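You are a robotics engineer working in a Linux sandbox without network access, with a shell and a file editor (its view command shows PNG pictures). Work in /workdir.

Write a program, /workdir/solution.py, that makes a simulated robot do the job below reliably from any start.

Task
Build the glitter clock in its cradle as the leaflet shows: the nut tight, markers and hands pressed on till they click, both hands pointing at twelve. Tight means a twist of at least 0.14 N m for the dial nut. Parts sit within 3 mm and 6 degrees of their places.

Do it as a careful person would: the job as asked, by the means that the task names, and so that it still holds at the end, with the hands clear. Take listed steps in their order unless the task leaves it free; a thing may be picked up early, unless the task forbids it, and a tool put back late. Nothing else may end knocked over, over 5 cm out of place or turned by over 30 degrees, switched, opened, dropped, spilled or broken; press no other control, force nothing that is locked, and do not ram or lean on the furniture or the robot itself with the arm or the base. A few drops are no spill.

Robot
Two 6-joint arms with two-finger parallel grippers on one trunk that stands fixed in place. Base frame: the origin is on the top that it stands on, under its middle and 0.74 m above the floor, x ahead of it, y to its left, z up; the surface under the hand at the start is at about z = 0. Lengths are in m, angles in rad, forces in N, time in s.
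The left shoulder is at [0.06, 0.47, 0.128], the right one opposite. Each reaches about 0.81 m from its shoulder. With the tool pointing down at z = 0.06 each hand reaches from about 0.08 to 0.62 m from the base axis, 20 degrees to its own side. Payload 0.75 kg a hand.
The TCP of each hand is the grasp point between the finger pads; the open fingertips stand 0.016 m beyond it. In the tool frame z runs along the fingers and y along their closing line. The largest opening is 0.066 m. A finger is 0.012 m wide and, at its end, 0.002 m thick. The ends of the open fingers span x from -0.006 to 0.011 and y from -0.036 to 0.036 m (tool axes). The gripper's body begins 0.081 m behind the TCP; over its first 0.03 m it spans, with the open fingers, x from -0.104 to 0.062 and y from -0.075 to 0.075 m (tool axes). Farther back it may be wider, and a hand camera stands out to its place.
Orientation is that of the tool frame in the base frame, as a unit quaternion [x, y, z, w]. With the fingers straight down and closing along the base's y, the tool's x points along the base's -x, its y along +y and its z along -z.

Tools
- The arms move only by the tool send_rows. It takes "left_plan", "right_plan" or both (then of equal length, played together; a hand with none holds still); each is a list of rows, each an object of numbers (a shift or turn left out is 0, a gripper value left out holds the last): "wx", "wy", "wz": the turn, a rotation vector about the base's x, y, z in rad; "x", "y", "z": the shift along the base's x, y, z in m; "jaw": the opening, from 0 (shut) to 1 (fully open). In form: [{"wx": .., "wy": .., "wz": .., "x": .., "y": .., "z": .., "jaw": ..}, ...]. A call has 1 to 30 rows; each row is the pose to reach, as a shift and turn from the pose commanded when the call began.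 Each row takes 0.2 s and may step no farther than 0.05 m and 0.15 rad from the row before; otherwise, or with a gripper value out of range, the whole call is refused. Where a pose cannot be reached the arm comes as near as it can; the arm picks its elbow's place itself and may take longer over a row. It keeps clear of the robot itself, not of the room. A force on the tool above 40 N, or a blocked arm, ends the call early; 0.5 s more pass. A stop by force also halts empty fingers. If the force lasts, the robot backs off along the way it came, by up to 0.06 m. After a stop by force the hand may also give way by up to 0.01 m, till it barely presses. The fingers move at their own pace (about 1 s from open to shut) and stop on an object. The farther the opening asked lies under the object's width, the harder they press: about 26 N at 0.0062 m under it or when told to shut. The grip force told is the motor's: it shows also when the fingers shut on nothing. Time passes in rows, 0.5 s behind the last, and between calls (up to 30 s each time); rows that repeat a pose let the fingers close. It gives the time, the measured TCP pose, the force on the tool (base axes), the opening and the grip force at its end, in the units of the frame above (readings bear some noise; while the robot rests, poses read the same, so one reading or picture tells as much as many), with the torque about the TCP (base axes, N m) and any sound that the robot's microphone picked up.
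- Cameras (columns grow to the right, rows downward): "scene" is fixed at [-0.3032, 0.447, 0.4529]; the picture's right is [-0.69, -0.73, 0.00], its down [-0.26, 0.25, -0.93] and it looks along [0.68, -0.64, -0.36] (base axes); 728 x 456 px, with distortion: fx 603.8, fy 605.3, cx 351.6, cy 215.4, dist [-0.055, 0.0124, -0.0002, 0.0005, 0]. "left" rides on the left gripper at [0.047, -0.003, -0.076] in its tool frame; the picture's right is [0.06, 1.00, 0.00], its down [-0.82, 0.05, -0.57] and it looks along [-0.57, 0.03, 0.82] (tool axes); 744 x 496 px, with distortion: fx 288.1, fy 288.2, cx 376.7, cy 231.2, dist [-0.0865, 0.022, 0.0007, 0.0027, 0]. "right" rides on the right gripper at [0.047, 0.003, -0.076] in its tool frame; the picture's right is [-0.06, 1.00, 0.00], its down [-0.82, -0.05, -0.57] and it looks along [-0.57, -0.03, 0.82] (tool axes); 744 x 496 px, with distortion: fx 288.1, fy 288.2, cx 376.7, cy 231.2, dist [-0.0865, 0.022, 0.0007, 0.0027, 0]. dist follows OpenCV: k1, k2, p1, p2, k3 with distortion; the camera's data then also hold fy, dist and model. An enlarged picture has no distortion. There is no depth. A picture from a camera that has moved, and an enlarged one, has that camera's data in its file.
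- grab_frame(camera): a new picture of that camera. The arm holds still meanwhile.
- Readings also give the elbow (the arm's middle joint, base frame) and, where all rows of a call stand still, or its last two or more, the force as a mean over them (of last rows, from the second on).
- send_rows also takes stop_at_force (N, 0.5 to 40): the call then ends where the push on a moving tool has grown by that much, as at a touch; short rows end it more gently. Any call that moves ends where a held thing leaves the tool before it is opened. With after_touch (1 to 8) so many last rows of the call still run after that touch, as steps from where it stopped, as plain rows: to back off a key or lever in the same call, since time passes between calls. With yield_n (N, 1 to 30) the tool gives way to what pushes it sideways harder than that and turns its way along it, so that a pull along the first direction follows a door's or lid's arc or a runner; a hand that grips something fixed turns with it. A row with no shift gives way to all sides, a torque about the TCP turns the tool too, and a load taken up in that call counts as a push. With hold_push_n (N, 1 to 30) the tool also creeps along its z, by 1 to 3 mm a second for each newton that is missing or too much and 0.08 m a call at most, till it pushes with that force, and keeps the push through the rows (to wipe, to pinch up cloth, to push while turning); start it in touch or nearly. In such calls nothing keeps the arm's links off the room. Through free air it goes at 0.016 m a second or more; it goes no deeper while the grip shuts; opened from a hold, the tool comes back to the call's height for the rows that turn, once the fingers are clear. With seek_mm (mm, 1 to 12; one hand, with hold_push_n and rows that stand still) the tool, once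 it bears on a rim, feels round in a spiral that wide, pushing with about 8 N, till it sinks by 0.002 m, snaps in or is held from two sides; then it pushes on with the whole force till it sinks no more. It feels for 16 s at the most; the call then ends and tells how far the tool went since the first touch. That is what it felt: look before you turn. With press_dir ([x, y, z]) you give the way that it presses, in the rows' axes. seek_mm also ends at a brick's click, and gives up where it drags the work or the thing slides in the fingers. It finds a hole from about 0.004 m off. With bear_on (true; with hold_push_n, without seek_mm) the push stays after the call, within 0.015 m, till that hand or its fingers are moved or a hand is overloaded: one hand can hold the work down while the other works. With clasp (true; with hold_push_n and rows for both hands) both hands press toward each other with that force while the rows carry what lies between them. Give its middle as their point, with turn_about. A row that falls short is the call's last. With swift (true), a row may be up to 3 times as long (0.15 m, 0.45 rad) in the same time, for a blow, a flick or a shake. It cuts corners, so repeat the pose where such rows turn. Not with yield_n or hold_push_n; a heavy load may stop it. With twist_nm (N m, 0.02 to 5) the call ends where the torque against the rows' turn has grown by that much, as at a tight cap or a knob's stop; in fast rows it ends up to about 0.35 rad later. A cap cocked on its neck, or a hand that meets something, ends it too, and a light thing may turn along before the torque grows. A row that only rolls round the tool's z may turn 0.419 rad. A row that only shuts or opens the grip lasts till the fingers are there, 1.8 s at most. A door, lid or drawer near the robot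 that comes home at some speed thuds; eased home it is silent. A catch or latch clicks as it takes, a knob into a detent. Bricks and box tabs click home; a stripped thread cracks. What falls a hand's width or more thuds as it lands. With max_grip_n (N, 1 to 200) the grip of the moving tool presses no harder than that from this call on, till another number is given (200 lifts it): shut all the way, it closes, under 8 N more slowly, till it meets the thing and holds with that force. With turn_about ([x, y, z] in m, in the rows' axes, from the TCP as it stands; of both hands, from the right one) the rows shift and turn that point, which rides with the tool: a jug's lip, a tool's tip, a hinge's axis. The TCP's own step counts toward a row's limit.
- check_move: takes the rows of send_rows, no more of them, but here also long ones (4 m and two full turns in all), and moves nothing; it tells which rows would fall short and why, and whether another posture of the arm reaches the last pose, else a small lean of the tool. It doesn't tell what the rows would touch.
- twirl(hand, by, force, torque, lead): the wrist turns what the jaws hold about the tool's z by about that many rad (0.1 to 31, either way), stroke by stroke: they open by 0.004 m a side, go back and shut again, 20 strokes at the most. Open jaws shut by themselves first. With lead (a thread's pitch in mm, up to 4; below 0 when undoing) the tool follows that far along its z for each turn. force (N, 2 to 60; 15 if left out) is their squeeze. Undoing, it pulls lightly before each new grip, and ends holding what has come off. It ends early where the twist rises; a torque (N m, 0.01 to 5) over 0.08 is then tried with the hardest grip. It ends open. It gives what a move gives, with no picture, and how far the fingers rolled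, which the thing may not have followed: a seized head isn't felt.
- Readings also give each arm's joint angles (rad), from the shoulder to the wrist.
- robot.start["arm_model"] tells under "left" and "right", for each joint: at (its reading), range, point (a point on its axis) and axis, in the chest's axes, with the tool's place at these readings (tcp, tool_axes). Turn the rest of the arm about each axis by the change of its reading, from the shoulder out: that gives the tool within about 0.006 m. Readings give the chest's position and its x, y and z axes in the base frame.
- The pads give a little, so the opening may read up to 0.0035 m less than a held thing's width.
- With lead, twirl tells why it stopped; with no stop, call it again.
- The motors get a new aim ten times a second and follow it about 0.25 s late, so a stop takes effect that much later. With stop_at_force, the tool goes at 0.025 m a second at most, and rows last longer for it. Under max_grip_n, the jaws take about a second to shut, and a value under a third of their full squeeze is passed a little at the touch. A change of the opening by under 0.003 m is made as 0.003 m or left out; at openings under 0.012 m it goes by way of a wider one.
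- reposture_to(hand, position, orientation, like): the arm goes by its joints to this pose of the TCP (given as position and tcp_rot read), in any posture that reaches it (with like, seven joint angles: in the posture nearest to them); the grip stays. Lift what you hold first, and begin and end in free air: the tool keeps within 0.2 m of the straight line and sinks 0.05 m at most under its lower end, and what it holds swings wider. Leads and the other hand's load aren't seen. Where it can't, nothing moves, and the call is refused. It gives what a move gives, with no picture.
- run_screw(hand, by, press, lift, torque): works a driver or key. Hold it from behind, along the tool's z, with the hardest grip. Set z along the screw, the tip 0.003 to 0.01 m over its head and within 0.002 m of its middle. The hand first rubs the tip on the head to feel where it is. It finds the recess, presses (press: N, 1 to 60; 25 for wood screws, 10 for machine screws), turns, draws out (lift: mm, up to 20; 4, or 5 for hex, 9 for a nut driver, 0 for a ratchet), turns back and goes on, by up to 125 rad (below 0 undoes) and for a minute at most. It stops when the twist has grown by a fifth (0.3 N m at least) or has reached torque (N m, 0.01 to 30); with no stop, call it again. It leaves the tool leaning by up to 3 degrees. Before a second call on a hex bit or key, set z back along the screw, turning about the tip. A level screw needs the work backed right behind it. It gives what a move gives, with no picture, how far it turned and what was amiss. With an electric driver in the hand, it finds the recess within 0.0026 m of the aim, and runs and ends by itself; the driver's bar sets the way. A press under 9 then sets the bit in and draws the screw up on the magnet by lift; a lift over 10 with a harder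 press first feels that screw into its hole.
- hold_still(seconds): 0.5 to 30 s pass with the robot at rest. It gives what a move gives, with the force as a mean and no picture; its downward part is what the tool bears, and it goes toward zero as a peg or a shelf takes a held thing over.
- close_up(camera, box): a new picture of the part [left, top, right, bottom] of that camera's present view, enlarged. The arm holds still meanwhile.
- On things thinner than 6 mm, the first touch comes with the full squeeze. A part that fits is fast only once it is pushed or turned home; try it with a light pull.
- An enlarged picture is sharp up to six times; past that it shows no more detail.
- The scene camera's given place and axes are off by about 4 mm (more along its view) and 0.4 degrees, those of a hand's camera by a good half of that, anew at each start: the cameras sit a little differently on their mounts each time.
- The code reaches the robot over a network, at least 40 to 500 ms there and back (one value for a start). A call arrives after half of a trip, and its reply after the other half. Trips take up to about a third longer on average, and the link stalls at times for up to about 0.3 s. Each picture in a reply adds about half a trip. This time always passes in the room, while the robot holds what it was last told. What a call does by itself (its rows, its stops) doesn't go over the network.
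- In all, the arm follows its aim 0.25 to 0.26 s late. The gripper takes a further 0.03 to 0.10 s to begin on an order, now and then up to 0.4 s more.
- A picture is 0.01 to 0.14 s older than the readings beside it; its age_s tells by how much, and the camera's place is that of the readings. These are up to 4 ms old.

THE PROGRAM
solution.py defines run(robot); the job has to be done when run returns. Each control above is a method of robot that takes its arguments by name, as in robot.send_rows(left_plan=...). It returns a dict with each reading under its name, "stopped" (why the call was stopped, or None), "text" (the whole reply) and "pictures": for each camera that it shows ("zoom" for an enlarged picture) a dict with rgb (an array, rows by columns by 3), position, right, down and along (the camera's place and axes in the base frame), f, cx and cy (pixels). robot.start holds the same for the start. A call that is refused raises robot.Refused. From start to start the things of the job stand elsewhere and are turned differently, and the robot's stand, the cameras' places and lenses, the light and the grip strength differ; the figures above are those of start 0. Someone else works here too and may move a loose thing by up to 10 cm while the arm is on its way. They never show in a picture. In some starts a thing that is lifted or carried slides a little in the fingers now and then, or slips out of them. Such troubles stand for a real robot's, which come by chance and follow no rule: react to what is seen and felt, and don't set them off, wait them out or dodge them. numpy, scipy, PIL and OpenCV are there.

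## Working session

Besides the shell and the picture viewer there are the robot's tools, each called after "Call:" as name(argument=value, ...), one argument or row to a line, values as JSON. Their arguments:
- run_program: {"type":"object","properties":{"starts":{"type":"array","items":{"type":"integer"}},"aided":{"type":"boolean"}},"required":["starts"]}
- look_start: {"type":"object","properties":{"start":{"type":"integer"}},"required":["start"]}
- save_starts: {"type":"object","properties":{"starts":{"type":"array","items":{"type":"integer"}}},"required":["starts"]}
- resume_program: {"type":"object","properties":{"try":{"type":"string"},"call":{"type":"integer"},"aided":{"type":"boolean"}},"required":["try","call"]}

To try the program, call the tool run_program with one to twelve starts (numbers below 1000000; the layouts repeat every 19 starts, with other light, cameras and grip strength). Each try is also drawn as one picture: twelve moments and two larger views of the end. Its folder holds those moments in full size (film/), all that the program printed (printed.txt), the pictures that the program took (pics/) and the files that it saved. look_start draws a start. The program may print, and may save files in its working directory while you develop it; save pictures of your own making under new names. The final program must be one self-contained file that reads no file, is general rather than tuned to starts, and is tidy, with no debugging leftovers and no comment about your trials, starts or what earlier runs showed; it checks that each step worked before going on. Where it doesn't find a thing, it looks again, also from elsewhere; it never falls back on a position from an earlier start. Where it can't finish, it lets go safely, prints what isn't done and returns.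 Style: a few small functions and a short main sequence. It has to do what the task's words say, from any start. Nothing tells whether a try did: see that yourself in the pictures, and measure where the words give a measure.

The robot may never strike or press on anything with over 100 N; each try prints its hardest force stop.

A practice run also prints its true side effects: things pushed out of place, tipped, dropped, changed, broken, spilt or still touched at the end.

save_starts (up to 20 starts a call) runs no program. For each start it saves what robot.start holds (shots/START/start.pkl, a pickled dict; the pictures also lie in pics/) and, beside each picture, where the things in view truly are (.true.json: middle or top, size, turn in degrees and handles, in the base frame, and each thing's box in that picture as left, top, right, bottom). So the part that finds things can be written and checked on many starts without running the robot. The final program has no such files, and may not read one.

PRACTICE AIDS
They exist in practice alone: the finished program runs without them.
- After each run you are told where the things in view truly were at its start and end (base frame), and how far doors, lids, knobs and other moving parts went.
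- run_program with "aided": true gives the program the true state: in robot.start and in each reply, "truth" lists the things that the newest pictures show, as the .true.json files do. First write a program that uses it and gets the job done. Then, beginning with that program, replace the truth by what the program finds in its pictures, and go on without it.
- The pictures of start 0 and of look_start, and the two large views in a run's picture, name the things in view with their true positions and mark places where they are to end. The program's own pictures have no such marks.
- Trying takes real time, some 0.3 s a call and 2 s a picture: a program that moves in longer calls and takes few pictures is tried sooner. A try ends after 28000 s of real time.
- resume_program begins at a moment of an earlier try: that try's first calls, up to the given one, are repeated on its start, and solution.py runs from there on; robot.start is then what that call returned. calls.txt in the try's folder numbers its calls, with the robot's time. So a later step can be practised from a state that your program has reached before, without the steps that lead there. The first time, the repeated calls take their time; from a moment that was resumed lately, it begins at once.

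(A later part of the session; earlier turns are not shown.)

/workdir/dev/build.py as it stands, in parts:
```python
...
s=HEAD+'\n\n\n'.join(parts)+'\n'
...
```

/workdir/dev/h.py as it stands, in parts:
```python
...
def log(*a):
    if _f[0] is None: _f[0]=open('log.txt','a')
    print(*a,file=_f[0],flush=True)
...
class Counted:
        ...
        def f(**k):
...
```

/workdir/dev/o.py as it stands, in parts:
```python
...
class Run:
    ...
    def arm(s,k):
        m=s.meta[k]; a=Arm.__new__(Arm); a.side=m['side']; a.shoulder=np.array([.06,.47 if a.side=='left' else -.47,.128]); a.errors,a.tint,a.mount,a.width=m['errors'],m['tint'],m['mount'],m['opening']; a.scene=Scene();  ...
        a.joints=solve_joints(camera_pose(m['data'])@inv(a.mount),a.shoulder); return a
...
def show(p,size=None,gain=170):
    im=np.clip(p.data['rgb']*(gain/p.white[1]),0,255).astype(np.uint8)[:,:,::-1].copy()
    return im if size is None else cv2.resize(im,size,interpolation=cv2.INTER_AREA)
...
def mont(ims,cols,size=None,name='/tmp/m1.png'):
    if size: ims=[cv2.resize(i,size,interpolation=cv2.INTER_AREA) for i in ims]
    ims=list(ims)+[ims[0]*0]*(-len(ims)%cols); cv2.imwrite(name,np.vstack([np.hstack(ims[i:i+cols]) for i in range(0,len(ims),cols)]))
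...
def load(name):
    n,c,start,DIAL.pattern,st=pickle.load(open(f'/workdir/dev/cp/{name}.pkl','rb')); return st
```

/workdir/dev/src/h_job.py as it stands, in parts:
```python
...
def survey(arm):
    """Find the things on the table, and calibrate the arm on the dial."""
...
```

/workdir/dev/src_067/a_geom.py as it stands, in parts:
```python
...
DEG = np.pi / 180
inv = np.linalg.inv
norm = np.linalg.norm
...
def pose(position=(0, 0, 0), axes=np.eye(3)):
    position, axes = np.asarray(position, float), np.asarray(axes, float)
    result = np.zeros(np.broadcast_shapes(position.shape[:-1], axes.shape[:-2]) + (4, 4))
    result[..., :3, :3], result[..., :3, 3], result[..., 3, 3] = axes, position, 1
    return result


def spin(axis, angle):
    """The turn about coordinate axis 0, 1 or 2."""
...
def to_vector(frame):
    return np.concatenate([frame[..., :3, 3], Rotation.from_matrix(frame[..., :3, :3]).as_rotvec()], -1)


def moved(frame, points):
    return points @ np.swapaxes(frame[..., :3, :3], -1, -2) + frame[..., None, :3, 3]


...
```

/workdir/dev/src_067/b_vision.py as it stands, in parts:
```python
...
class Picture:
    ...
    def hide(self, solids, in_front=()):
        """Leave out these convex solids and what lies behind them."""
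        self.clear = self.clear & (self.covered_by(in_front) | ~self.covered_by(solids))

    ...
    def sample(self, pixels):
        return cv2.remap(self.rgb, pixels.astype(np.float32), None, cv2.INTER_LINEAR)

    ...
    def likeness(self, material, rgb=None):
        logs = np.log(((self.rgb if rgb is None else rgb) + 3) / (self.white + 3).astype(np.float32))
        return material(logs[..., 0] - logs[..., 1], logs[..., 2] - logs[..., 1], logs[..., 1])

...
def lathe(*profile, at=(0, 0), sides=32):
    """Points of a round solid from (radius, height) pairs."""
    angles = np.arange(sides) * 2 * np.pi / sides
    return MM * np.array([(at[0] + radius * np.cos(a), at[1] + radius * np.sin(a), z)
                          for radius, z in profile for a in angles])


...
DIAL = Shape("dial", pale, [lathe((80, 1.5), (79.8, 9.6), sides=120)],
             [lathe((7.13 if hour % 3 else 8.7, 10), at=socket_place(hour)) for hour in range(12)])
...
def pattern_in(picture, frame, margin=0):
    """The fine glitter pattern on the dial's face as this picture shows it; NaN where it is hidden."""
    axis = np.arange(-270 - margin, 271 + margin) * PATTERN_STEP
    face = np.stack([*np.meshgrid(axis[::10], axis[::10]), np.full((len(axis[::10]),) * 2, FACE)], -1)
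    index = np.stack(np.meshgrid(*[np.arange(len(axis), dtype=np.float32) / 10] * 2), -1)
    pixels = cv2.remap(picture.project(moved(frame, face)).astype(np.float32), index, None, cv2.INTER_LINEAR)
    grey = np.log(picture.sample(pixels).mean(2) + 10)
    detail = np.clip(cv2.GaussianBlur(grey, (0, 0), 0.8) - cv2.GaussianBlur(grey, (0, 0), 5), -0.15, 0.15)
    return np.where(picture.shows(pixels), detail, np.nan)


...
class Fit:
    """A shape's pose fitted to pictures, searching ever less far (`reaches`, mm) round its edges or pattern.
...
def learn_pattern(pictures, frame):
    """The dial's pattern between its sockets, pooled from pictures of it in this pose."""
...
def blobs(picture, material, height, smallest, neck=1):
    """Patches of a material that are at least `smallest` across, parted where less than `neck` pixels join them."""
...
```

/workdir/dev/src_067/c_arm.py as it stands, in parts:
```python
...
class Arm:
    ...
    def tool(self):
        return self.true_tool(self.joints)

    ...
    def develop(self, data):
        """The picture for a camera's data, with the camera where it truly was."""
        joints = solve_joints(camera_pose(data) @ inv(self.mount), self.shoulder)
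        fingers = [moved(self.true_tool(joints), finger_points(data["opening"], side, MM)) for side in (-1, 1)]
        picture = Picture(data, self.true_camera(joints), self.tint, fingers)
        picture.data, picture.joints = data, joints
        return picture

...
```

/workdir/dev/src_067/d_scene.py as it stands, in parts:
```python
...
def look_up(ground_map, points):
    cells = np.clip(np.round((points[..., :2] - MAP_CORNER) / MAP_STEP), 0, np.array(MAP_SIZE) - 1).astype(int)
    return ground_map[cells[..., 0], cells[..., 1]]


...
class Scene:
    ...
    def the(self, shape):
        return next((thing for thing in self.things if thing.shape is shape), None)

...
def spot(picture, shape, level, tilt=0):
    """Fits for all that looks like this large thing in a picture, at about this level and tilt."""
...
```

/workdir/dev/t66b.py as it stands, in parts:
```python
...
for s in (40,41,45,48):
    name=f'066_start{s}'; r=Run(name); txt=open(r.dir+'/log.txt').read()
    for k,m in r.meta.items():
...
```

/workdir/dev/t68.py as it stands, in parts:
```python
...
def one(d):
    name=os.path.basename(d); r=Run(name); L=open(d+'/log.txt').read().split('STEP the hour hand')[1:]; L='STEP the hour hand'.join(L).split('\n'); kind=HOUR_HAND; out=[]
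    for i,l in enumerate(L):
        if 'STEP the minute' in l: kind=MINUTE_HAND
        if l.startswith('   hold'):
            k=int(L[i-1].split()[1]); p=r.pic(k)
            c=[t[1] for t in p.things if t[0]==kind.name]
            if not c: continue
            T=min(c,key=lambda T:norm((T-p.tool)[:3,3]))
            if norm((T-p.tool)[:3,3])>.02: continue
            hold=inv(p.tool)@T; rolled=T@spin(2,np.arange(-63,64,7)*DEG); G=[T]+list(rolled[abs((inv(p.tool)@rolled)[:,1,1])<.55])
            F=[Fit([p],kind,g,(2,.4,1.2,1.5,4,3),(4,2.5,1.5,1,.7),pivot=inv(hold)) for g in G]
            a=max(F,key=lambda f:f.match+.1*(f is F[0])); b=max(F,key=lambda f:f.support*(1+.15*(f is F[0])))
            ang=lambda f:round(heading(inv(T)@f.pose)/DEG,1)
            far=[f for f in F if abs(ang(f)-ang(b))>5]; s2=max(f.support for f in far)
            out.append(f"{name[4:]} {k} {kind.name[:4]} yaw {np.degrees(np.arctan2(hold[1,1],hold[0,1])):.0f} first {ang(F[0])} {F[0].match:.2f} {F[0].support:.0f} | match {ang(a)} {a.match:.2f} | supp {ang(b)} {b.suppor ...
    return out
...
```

View /tmp/m1.png

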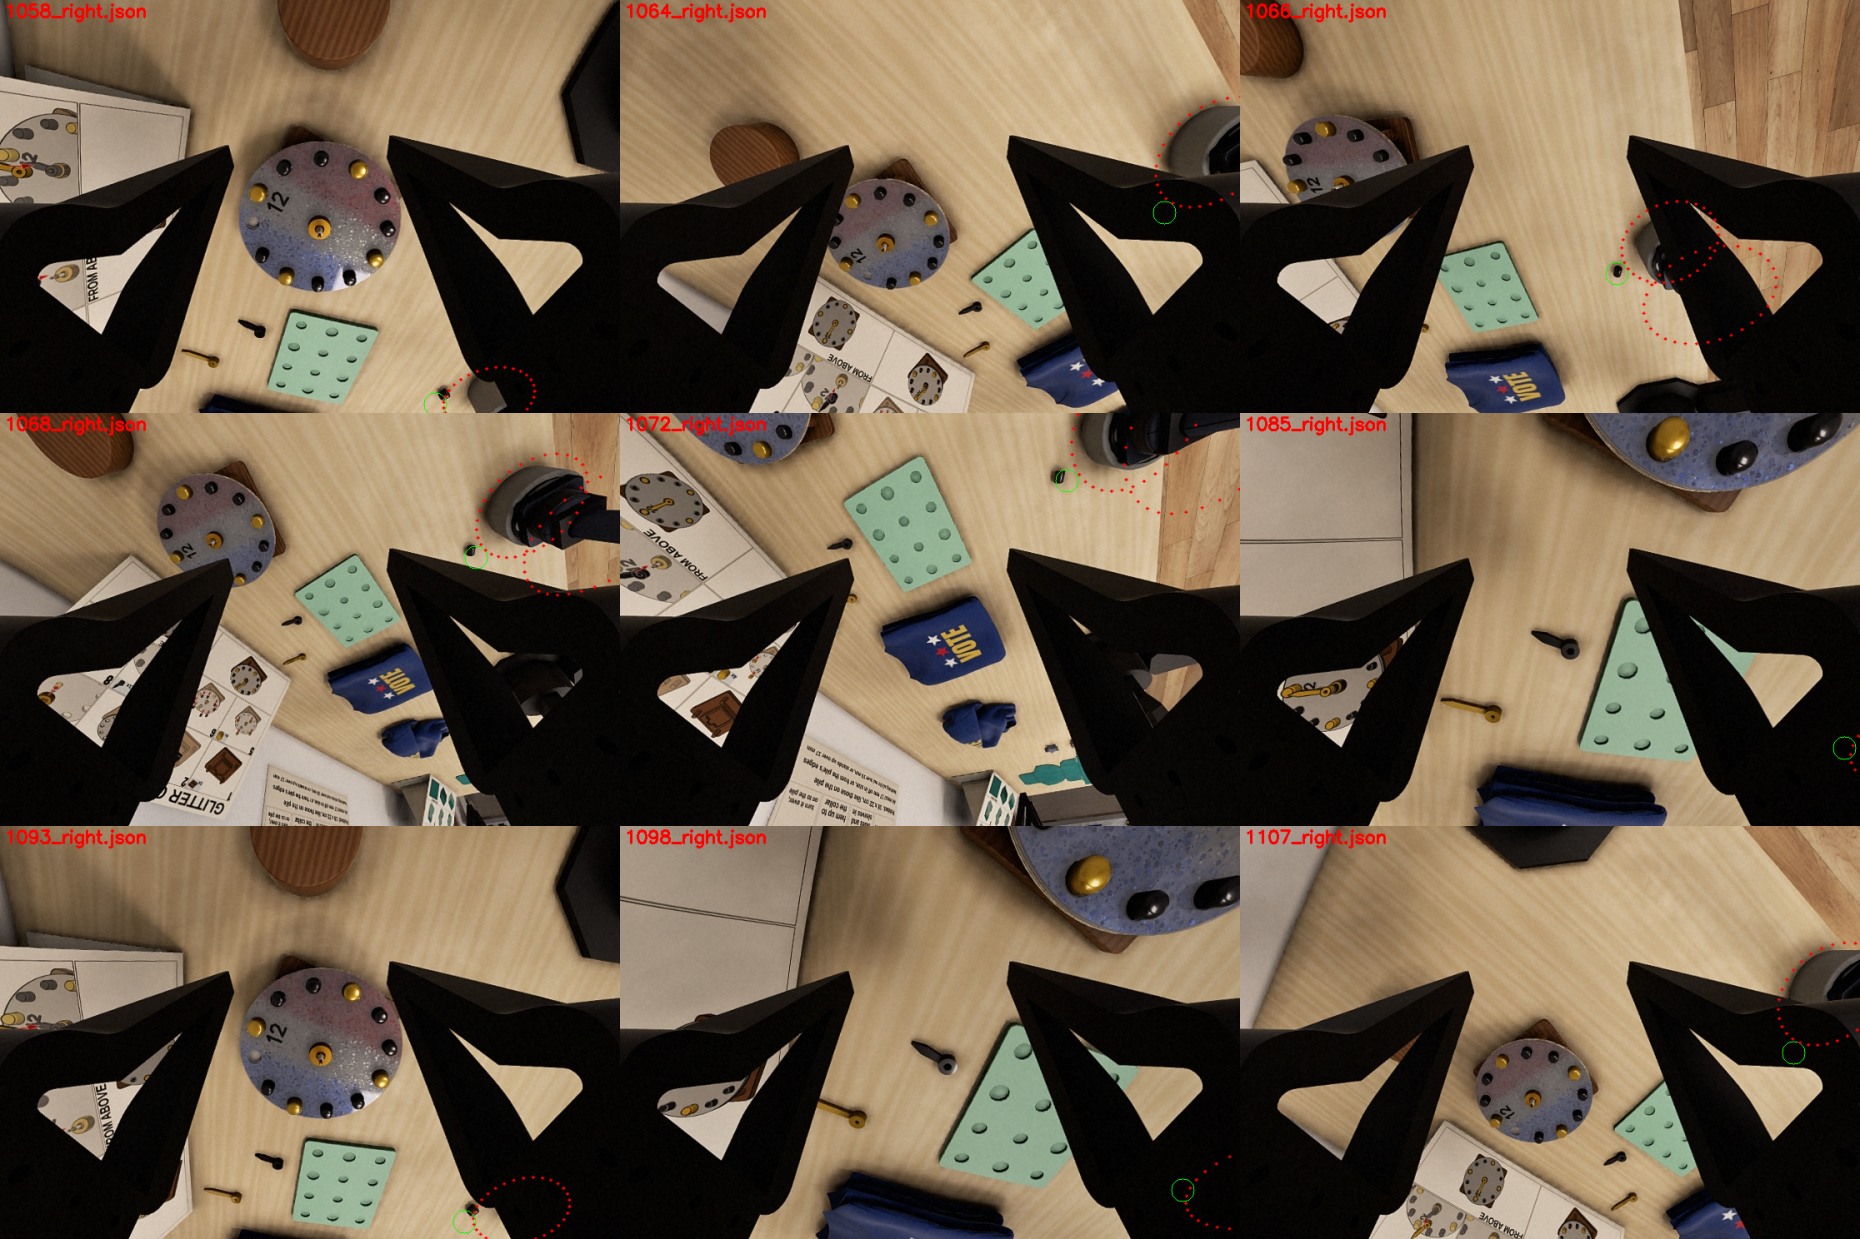

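View /workdir/runs/069_start65/film.png

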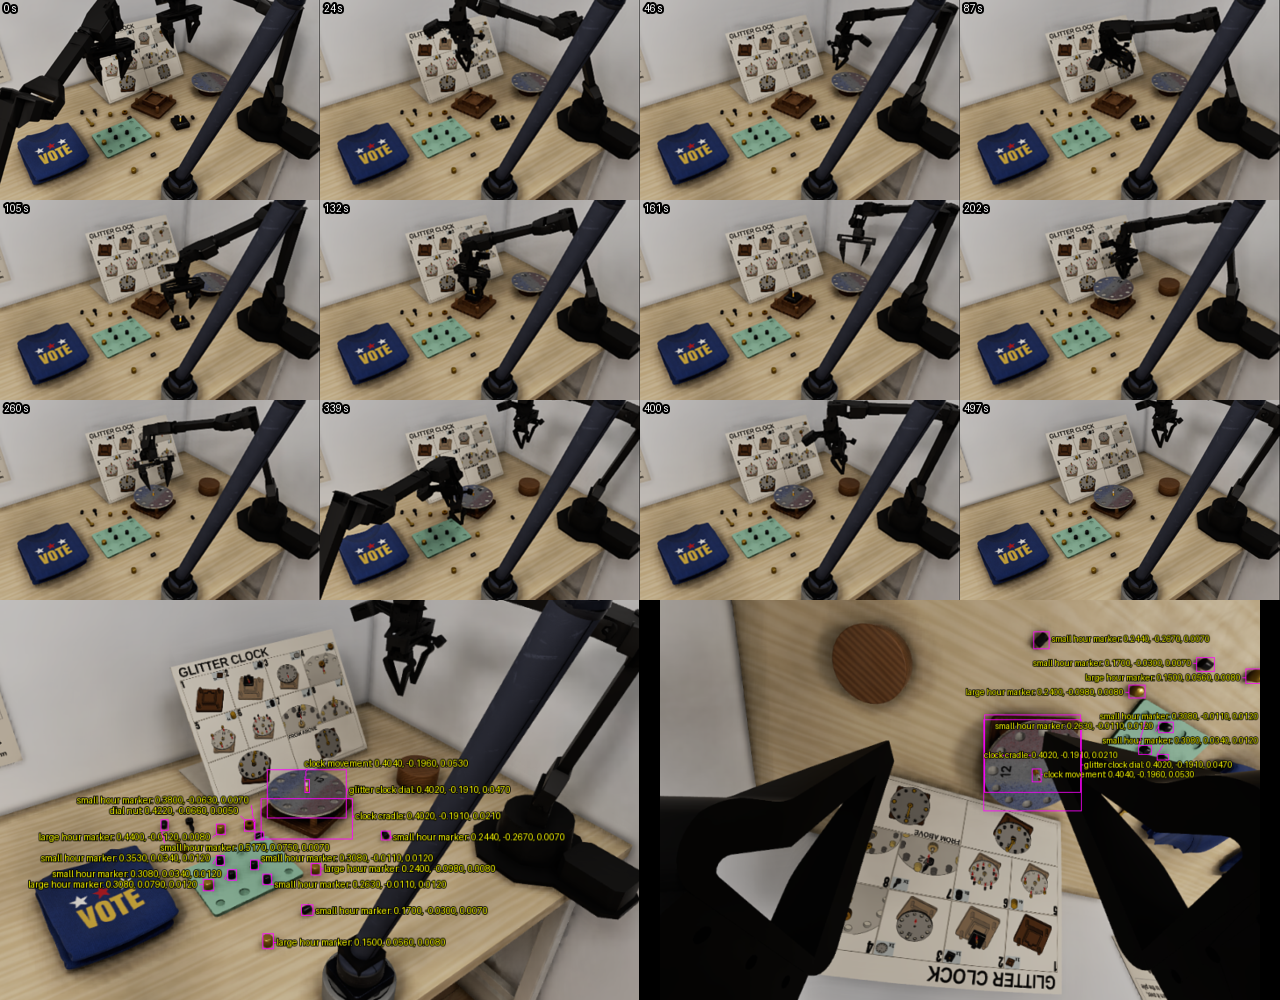

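```bash
cd /workdir; sed -n '105,175p' runs/069_start65/calls.txt | awk '{printf "%s:%s:%s ", $1,$2,$4}'; echo; ls runs/069_start65/pics/*.png | sed 's/.*\///' | sort -n | tr '\n' ' '; grep -n "def glitter\|^DIAL\b" -A6 dev/src/b_vision.py
```

```text
105:208.3:hold_still 106:211.4:send_rows 107:214.7:send_rows 108:214.9:grab_frame 109:217.1:send_rows 110:217.2:grab_frame 111:220.2:send_rows 112:220.4:grab_frame 113:222.7:send_rows 114:222.9:grab_frame 115:225.5:send_rows 116:225.6:grab_frame 117:228.6:send_rows 118:228.7:grab_frame 119:231.1:send_rows 120:231.2:grab_frame 121:233.5:send_rows 122:233.6:grab_frame 123:259.9:send_rows 124:260.1:grab_frame 125:264.6:send_rows 126:264.7:grab_frame 127:266.9:send_rows 128:267.1:grab_frame 129:270.0:send_rows 130:270.2:grab_frame 131:272.6:send_rows 132:272.8:grab_frame 133:275.1:send_rows 134:275.3:grab_frame 135:278.3:send_rows 136:278.5:grab_frame 137:280.7:send_rows 138:280.9:grab_frame 139:283.0:send_rows 140:283.2:grab_frame 141:300.4:send_rows 142:304.1:send_rows 143:304.2:grab_frame 144:306.4:send_rows 145:306.6:grab_frame 146:309.2:send_rows 147:309.4:grab_frame 148:311.9:send_rows 149:312.1:close_up 150:314.9:send_rows 151:315.1:close_up 152:319.9:send_rows 153:320.1:close_up 154:323.6:send_rows 155:323.8:close_up 156:328.1:send_rows 157:328.2:close_up 158:332.5:send_rows 159:332.7:close_up 160:335.6:send_rows 161:335.8:close_up 162:339.1:send_rows 163:339.2:close_up 164:344.5:send_rows 165:344.7:grab_frame 166:346.9:send_rows 167:347.0:grab_frame 168:349.6:send_rows 169:349.7:grab_frame 170:353.2:send_rows 171:356.2:send_rows 172:356.5:grab_frame 173:359.9:send_rows 174:363.8:send_rows 175:364.0:grab_frame 
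000_left.png 000_right.png 000_scene.png 004_right.png 006_right.png 009_right.png 011_right.png 014_right.png 016_right.png 019_right.png 021_right.png 024_zoom.png 026_zoom.png 029_zoom.png 031_zoom.png 034_zoom.png 036_zoom.png 039_zoom.png 041_zoom.png 044_zoom.png 046_zoom.png 050_right.png 051_zoom.png 054_right.png 055_zoom.png 058_right.png 059_zoom.png 062_right.png 063_zoom.png 067_zoom.png 075_zoom.png 078_zoom.png 080_zoom.png 083_zoom.png 084_zoom.png 094_zoom.png 097_zoom.png 100_right.png 101_zoom.png 104_right.png 105_zoom.png 108_zoom.png 114_zoom.png 116_zoom.png 117_zoom.png 119_zoom.png 128_zoom.png 134_right.png 136_right.png 138_right.png 140_right.png 142_right.png 145_right.png 147_right.png 149_right.png 152_right.png 154_right.png 156_right.png 158_right.png 160_right.png 163_right.png 165_right.png 167_right.png 169_right.png 173_left.png 175_left.png 177_left.png 179_zoom.png 181_zoom.png 184_zoom.png 186_zoom.png 188_zoom.png 190_zoom.png 192_zoom.png 195_zoom.png 197_left.png 199_left.png 201_left.png 204_right.png 208_right.png 210_right.png 212_right.png 214_right.png 216_right.png 218_right.png 221_right.png 223_right.png 225_right.png 228_right.png 230_right.png 233_right.png 235_right.png 237_right.png 239_right.png 241_right.png 243_right.png 246_right.png 249_right.png 251_right.png 253_right.png 255_right.png 257_right.png 259_right.png 262_right.png 264_right.png 267_left.png 269_left.png 272_left.png 275_right.png 183:DIAL = Shape("dial", pale, [lathe((80, 1.5), (79.8, 9.6), sides=120)],
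184-             [lathe((7.13 if hour % 3 else 8.7, 10), at=socket_place(hour)) for hour in range(12)])
185-NUMERAL = slab(26, 20, 2, (10,), at=(0, 46))
186-NUT = Shape("nut", gold, [lathe((10.9, 0), (10.9, 8.8))])
187-LARGE = Shape("large marker", gold, marker(7.9, 16))
188-SMALL = Shape("small marker", black, marker(6.3, 15.8))
189-POCKETED = Shape("small marker in a pocket", black, [*SMALL.solids, lathe((7.5, 2.9), (7.5, 3))], kind=SMALL)
```

```bash
cd /workdir/dev; sed -n 80,120p src/e_survey.py; sed -n '/^def pale(/,/^$/p;/^def jet/,/^$/p' src/b_vision.py; sed -n '/^def blobs/,$p' src/b_vision.py; cat ../runs/069_start65/pics/152_right.json; cat > u.py <<'EOF'
"""offline: pictures of an unaided run, with the survey replayed"""
from o import *
import e_survey
class U:
    def __init__(s,name,quiet=True):
        s.dir=glob.glob(f'/workdir/runs/{name}*')[0]; s.F={int(os.path.basename(f).split('_')[0]):f for f in glob.glob(s.dir+'/pics/*.json') if 'true' not in f and '000_' not in f[-15:][:6] and 'left' not in f and 'scene' not in f}
        s.F.pop(0,None); ref=Run('066_start41'); a=s.arm=ref.arm(1); a.errors=0*a.errors; a.calibrated=False; a.rounds=0; a.shunned=[]; a.width=.066; DIAL.pattern=None
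        Q=sorted(s.F); b=builtins.log
        if quiet: builtins.log=lambda *x:None
        def picture(*x,**k):
            return s.pic(Q.pop(0))
        def view(*x,**k): return pose() if 'zoom' in s.F[Q[0]] else None
        a.picture,a.travel,a.view=picture,lambda *x,**k:None,view; a.partner=a; survey(a); builtins.log=b; s.scene=a.scene
    def pic(s,k,opening=.066):
        j=json.load(open(s.F[k])); j['rgb']=cv2.imread(s.F[k][:-5]+'.png')[:,:,::-1]; j['opening']=opening; return s.arm.develop(j)
EOF
cat > t69.py <<'EOF'
from u import *
np.set_printoptions(precision=1,suppress=True,linewidth=200)
u=U('069_start65'); sc=u.scene; d=sc.the(DIAL); d.askew=True; d.pose=pose((.402,-.191,0))@spin(2,d and 111*DEG); ims=[]
for k in (134,136,138,142,145,147,152,204,228):
    p=u.pic(k,0 if k<150 else .066); print(k,[(round(b.width*1e3),round(b.length*1e3)) for b in blobs(p,pale,.052,.09,9)],[(to_vector(f.pose)*1e3,round(f.match,2)) for f in spot(p,DIAL,.045)], look_up(sc.room,d.place))
    im=show(p); m=(p.likeness(pale)>.5)&p.clear; im[m,1]=255; ims.append(im)
mont(ims,3,(620,413))
EOF
python3 t69.py
```

```text
            log("   adjust", np.round(misfits, 1))  # DEV
            if misfits.max() > 2.5:
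                del fits[misfits.argmax()]
                adjust(arm, landmark, fits, 0.02)
    if len(fits) < 6:
        raise Trouble(f"the {arm.side} arm's views of the {shape.name} do not agree")
    arm.calibrated = True
    return [fit.pictures[0] for fit in fits]


def learn_dial(arm, dial, pictures):
    """Learn the dial's glitter pattern, and with it refine the arm's errors."""
    for count in (1, len(pictures)):
        pictures, DIAL.pattern = [arm.develop(picture.data) for picture in pictures], None
        dial.pose = Fit(pictures, DIAL, dial.pose, (2, 2, 0.01, 0.01, 0.01, 2), (2, 1, 0.7), 320).pose
        DIAL.pattern = learn_pattern(pictures[:count], dial.pose)
        adjust(arm, dial, [Fit([picture], DIAL, dial.pose, LOOSELY, (3, 1)) for picture in pictures], 0.01)
def jet(red, blue, light):
    """Black that stands out even on a dimly lit dial."""
    return ramp(light, -1.0, -1.4) * ramp(blue, -0.5, -0.25)

def pale(red, blue, light):
    return ramp(blue + 0.4 * red, 0.04, 0.12) * ramp(blue, 0.9, 0.7) * ramp(light, -1.5, -1.1)

def blobs(picture, material, height, smallest, neck=1):
    """Patches of a material that are at least `smallest` across, parted where less than `neck` pixels join them."""
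    mask = ((picture.likeness(material) > 0.5) & picture.clear).astype(np.uint8)
    cv2.drawContours(mask, cv2.findContours(mask, cv2.RETR_EXTERNAL, cv2.CHAIN_APPROX_NONE)[0], -1, 1, cv2.FILLED)
    mask = cv2.morphologyEx(mask, cv2.MORPH_OPEN, cv2.getStructuringElement(cv2.MORPH_ELLIPSE, (neck, neck)))
    outlines = cv2.findContours(mask, cv2.RETR_EXTERNAL, cv2.CHAIN_APPROX_NONE)[0]
    found = [Blob(picture, outline[:, 0], height) for outline in outlines if len(outline) > 16]
    return [blob for blob in found if blob.area > smallest ** 2 and blob.slant < 62 * DEG]


def table_tint(pictures):
    """The commonest colour in the upper part of these raw pictures, with green as 1."""
    rgb = np.vstack([cv2.blur(data["rgb"].astype(np.float32), (3, 3))[:170:4, ::4].reshape(-1, 3)
                     for data in pictures]) + 3
    rgb = rgb[rgb[:, 1] > np.percentile(rgb[:, 1], 30)]
    chroma = np.log(rgb[:, ::2] / rgb[:, 1:2])
    counts, reds, blues = np.histogram2d(*chroma.T, bins=[np.arange(-0.3, 0.5, 0.02), np.arange(-0.7, 0.2, 0.02)])
    i, j = np.unravel_index(cv2.GaussianBlur(counts, (0, 0), 1).argmax(), counts.shape)
    red, blue = np.median(chroma[norm(chroma - (reds[i] + 0.01, blues[j] + 0.01), axis=1) < 0.06], 0)
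    return np.exp([red, 0, blue])
{"position": [0.34, -0.1695, 0.2212], "right": [0.302, 0.9528, 0.0311], "down": [0.9405, -0.3031, 0.1533], "along": [0.1555, -0.0171, -0.9877], "f": 288.1, "cx": 376.7, "cy": 231.2, "fy": 288.2, "dist": [-0.0865, 0.022, 0.0007, 0.0027, 0], "model": "radial", "age_s": 0.02}134 [(139, 165)] [(array([  396.2,  -194.8,    41.5,    -0. ,     0.3, -2787.5]), np.float64(0.89))] 0.114999995
136 [(130, 215), (137, 614), (234, 868)] [(array([ 771.1, -524.6,   44.3,    1.4,   79.5, 2932.8]), np.float64(0.03))] 0.114999995
138 [] [] 0.114999995
142 [] [] 0.114999995
145 [] [] 0.114999995
147 [] [] 0.114999995
152 [(244, 345)] [] 0.114999995
204 [(193, 304)] [] 0.114999995
228 [(142, 165), (207, 449)] [(array([  396.1,  -194.9,    41.6,     0.1,     0.7, -2787.1]), np.float64(0.89))] 0.114999995
```

View /tmp/m1.png

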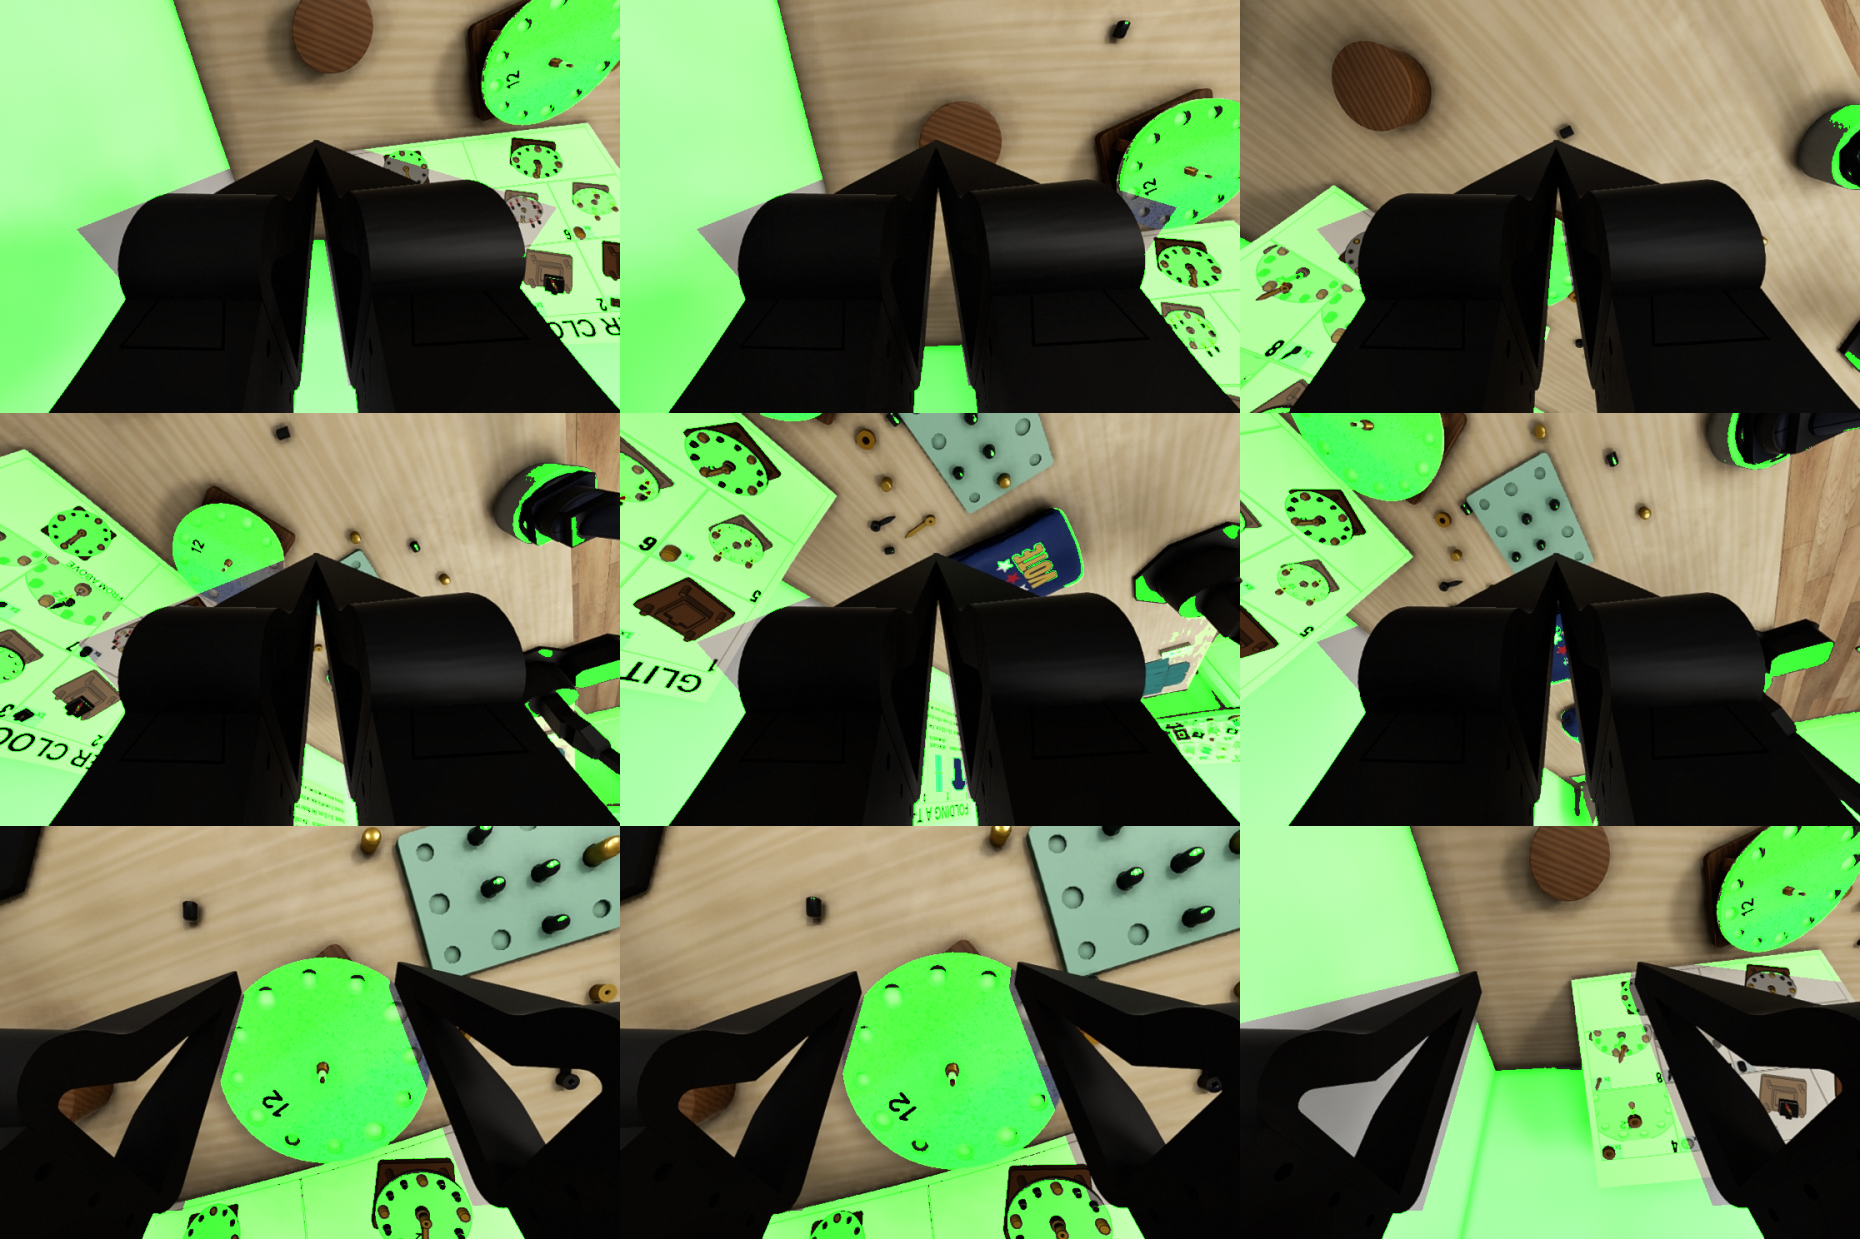

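```bash
cd /workdir/dev; sed -n '/^class Picture/,/^def ramp/p' src/b_vision.py | head -90; sed -n '/^def find_patches/,/^class Fit/p' src/b_vision.py; python3 - <<'EOF'
import glob,os,cv2,numpy as np
ims=[]
for s in (62,70):
    F=sorted([f for f in glob.glob(f'/workdir/runs/069_start{s}/pics/*.png')],key=lambda p:int(os.path.basename(p).split('_')[0])); T=''.join('z' if 'zoom' in f else 'w' for f in F)
    i=[k for k in range(120,len(T)) if T[k:k+9]=='z'+'w'*8]; print(s,[F[k] for k in i])
    for k in i[-1:]: ims+=[cv2.resize(cv2.imread(f),(480,400)) for f in F[k-2:k+1]]
cv2.imwrite('/tmp/m1.png',np.vstack([np.hstack(ims[i:i+3]) for i in range(0,len(ims),3)]))
EOF
```

```text
class Picture:
    """A picture with its camera's true pose and the colour that the table has in that camera."""

    def __init__(self, data, camera, tint=(1, 1, 1), fingers=()):
        self.rgb = cv2.GaussianBlur(data["rgb"].astype(np.float32), (0, 0), 0.8)
        self.size = np.array(self.rgb.shape[1::-1])
        self.focal = np.array([data["f"], data.get("fy", data["f"])])
        self.centre = np.array([data["cx"], data["cy"]])
        self.lens = np.array(data.get("dist", np.zeros(5)), float)
        self.camera = camera
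        self.white = np.array(tint) * np.percentile(self.rgb[::8, ::8, 1], 80)
        self.clear = ~self.covered_by(fingers)

    def covered_by(self, solids):
        mask = np.zeros(self.rgb.shape[:2], np.uint8)
        for solid in solids:
            ahead = solid[(solid - self.camera[:3, 3]) @ self.camera[:3, 2] > 0.005]
            if len(ahead) > 2:
                cv2.fillConvexPoly(mask, cv2.convexHull(self.project(ahead).astype(np.int32)), 1)
        return mask > 0

    def hide(self, solids, in_front=()):
        """Leave out these convex solids and what lies behind them."""
        self.clear = self.clear & (self.covered_by(in_front) | ~self.covered_by(solids))

    def project(self, points):
        local = (points - self.camera[:3, 3]) @ self.camera[:3, :3]
        flat = local[..., :2] / np.maximum(local[..., 2:], 0.005)
        square = np.minimum((flat ** 2).sum(-1, keepdims=True), 4)
        k1, k2, p1, p2 = self.lens[:4]
        skew = np.array([p2, p1])
        bent = flat * (1 + square * (k1 + square * k2) + 2 * (flat @ skew)[..., None]) + square * skew
        return bent * self.focal + self.centre

    def on_level(self, pixels, height):
        """Where the rays of these pixels meet a level plane."""
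        matrix = np.array([[self.focal[0], 0, self.centre[0]], [0, self.focal[1], self.centre[1]], [0, 0, 1]])
        flat = cv2.undistortPoints(np.array(pixels, float).reshape(-1, 1, 2), matrix, self.lens)[:, 0]
        rays = np.c_[flat, np.ones(len(flat))] @ self.camera[:3, :3].T
        return self.camera[:3, 3] + rays * (height - self.camera[2, 3]) / np.minimum(rays[:, 2:], -0.01)

    def sample(self, pixels):
        return cv2.remap(self.rgb, pixels.astype(np.float32), None, cv2.INTER_LINEAR)

    def shows(self, pixels):
        """Which pixels lie in the picture, clear of the fingers."""
        spots = np.clip(pixels, 0, self.size - 1)
        return (spots == pixels).all(-1) & self.clear[spots[..., 1].astype(int), spots[..., 0].astype(int)]

    def likeness(self, material, rgb=None):
        logs = np.log(((self.rgb if rgb is None else rgb) + 3) / (self.white + 3).astype(np.float32))
        return material(logs[..., 0] - logs[..., 1], logs[..., 2] - logs[..., 1], logs[..., 1])

    def pixels_per_metre(self, point):
        return self.focal[0] / max((point - self.camera[:3, 3]) @ self.camera[:3, 2], 0.01)


# ---------------------------------------------------------------- shapes of the parts (sizes in mm)

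def lathe(*profile, at=(0, 0), sides=32):
    """Points of a round solid from (radius, height) pairs."""
    angles = np.arange(sides) * 2 * np.pi / sides
    return MM * np.array([(at[0] + radius * np.cos(a), at[1] + radius * np.sin(a), z)
                          for radius, z in profile for a in angles])


def slab(width, length, corner, heights, at=(0, 0)):
    """Points of a plate with round corners."""
    points = lathe(*[(corner, z) for z in heights])
    outward = np.sign(np.round(points[:, :2], 9) + 1e-12 * points[:, 1::-1])
    points[:, :2] += MM * (outward * (width / 2 - corner, length / 2 - corner) + at)
    return points


class Shape:
    """A part: convex solids that make its outline, closed lines marked on its top, and pieces of another colour.

    A part in another attitude is a shape of its own, which knows its `kind` and how that is laid in it.
    """

    def __init__(self, name, material, solids, marks=(), extras=(), kind=None, laying=pose()):
        self.name, self.material, self.solids, self.marks = name, material, solids, marks
        self.extras, self.kind, self.laying, self.pattern = extras, kind or self, laying, None
        self.bulk = [solid for piece in (self, *extras) for solid in piece.solids]
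        points = np.vstack(solids)
        self.radius, self.height = norm(points[:, :2], axis=1).max(), points[:, 2].max()
        self.middle, self.size = (points.max(0) + points.min(0)) / 2, np.ptp(points, axis=0)
        self.blocks = []
        for solid in self.bulk:
            middle, half = (solid.max(0) + solid.min(0))[:2] / 2, np.ptp(solid, axis=0)[:2] / 2
def find_patches(picture, pattern, frame, reach):
    """Points of the dial's face, the points where their patches of pattern seem to be, and how sure that is."""
    span = int(reach / PATTERN_STEP) + 2
    margin = 10 * (span // 10 + 1)
    seen, found = pattern_in(picture, frame, margin), []
    for row, column in itertools.product(range(PATCH + 14, 520, 22), repeat=2):
        point = (np.array([column, row]) - 270) * PATTERN_STEP
        patch = pattern[row - PATCH:row + PATCH + 1, column - PATCH:column + PATCH + 1]
        if np.isnan(patch).any() or np.isnan(seen[row + margin, column + margin]):
            continue
        window = seen[row + margin - PATCH - span:row + margin + PATCH + span + 1,
                      column + margin - PATCH - span:column + margin + PATCH + span + 1]
        score = cv2.matchTemplate(np.nan_to_num(window), patch, cv2.TM_CCOEFF_NORMED)
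        i, j = np.add(np.unravel_index(score[1:-1, 1:-1].argmax(), (2 * span - 1,) * 2), 1)
        sides = np.array([[score[i, j - 1], score[i - 1, j]], [score[i, j + 1], score[i + 1, j]]])
        fraction = np.clip((sides[1] - sides[0]) / np.maximum(4 * score[i, j] - 2 * sides.sum(0), 1e-6), -1, 1)
        shifted = point + (np.array([j, i]) - span + fraction) * PATTERN_STEP
        found.append([*point, FACE, *shifted, FACE, ramp(score[i, j], 0.4, 0.65)])
    found = np.reshape(found, (-1, 7))
    return found[:, :3], found[:, 3:6], found[:, 6]


class Fit:
62 ['/workdir/runs/069_start62/pics/543_zoom.png']
70 ['/workdir/runs/069_start70/pics/628_zoom.png']
```

View /tmp/m1.png

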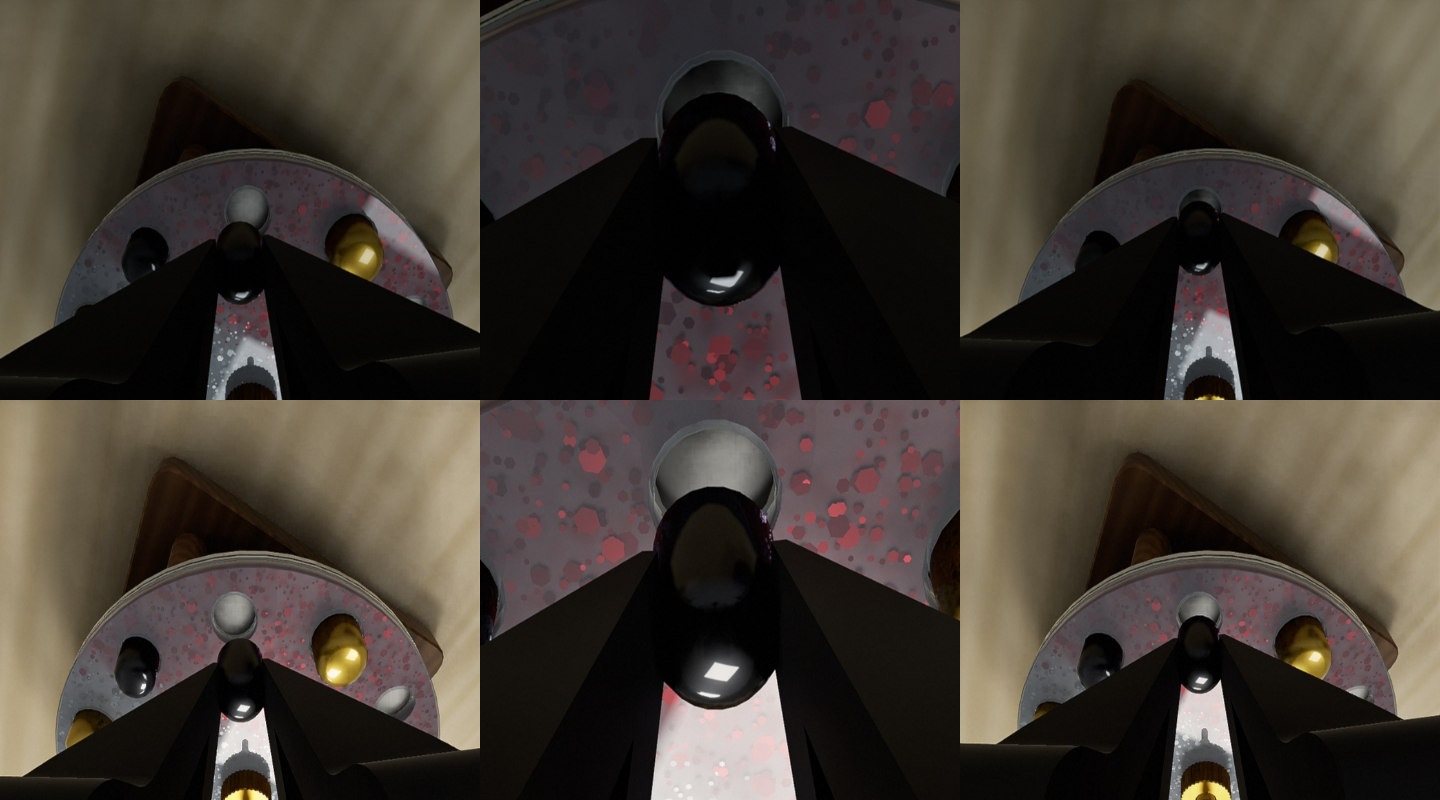

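```bash
cd /workdir/dev; cat > t70.py <<'EOF'
from o import *
import b_vision,inspect as I, multiprocessing as mp
cv2.setNumThreads(1)
np.set_printoptions(precision=2,suppress=True,linewidth=200)
src=I.getsource(b_vision.pattern_in); MODES=('picture.sample(pixels).mean(2)','picture.sample(pixels)[...,1]','picture.sample(pixels).min(2)')
def job(name):
    r=Run(name); L=open(r.dir+'/log.txt').read(); S=L.split('STEP the movement')[0].split('\n'); cal=[int(S[i-1].split()[1]) for i,l in enumerate(S) if l.startswith('  view')]
    k1=cal[-1]+1; D=[t[1] for t in r.meta[k1]['things'] if t[0]=='dial'][0]; L=L.split('STEP the marker at 12')[1].split('\n'); ks=[int(L[i-1].split()[1]) for i,l in enumerate(L) if l.startswith('   sight')]
    P=[]
    for k in ks:
        p=r.pic(k); T=[t[1] for t in p.things if t[0]=='dial'][0]; p.hide([moved(p.tool,lathe((9,-12),(9,8)))]); P.append((p,T))
    out=[]
    for mode in MODES:
        exec(src.replace('picture.sample(pixels).mean(2)',mode),vars(b_vision)); DIAL.pattern=learn_pattern([r.pic(k,k1) for k in cal],D)
        F=[Fit([p],DIAL,T,(4,4,1,.3,.3,3),(6,2.5,1),300) for p,T in P]
        out.append([(f.match,f.support,*(p.tool[:3,3]-(f.pose@inv(T)@p.tool)[:3,3])[:2]*1e3) for f,(p,T) in zip(F,P)])
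    return np.array(out)
with mp.Pool(4) as P:
    R=np.concatenate(P.map(job,[f'066_start{s}' for s in (40,41,43,44,46,47,49,58)]),1)
for m,r in zip(MODES,R): print(m,len(r),'match',np.percentile(r[:,0],[0,2,5,25,50]),'support',np.percentile(r[:,1],[0,2,5,25,50]),'diff to mean',np.percentile(norm(r[:,2:]-R[0][:,2:],axis=1),[50,90,98,100]))
i=R[0][:,1].argsort()[:12]; print(np.hstack(list(R[:,i])))
EOF
OMP_NUM_THREADS=1 python3 t70.py
```

```text
picture.sample(pixels).mean(2) 255 match [0.23 0.29 0.32 0.59 0.68] support [13.65 21.53 32.47 60.12 88.91] diff to mean [0. 0. 0. 0.]
picture.sample(pixels)[...,1] 255 match [0.24 0.33 0.39 0.63 0.7 ] support [14.17 24.97 35.9  67.2  91.87] diff to mean [0.01 0.03 0.08 0.12]
picture.sample(pixels).min(2) 255 match [0.23 0.34 0.4  0.63 0.7 ] support [14.09 24.24 33.02 67.71 91.4 ] diff to mean [0.02 0.04 0.1  0.19]
[[ 0.23 13.65  0.07 -0.1   0.24 14.17  0.06 -0.12  0.23 14.09  0.06 -0.12]
 [ 0.24 14.56  0.01  0.03  0.25 15.13  0.02  0.04  0.24 14.18  0.02  0.04]
 [ 0.27 16.16 -0.37 -0.57  0.27 16.28 -0.41 -0.58  0.27 16.2  -0.41 -0.58]
 [ 0.32 19.28 -0.13  0.27  0.32 19.21 -0.13  0.27  0.34 20.21 -0.12  0.27]
 [ 0.32 19.41  0.02 -0.99  0.33 19.54  0.03 -0.99  0.32 19.38  0.04 -0.99]
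 [ 0.27 21.31  0.14  0.17  0.37 28.64  0.22  0.1   0.37 28.63  0.23  0.09]
 [ 0.4  24.03 -0.26 -0.65  0.42 24.97 -0.27 -0.64  0.41 24.71 -0.28 -0.66]
 [ 0.41 24.58  0.02  0.01  0.42 25.   -0.01  0.04  0.4  24.2   0.    0.03]
 [ 0.42 25.37  0.16  0.15  0.44 26.54  0.18  0.16  0.44 26.58  0.19  0.15]
 [ 0.43 25.53 -0.13  0.21  0.45 27.01 -0.11  0.19  0.41 24.64 -0.12  0.21]
 [ 0.32 25.92  0.09  0.06  0.37 28.12  0.07  0.02  0.37 28.44  0.08  0.  ]
 [ 0.48 28.84 -0.1  -0.08  0.49 29.62 -0.1  -0.07  0.45 26.97 -0.1  -0.1 ]]
```

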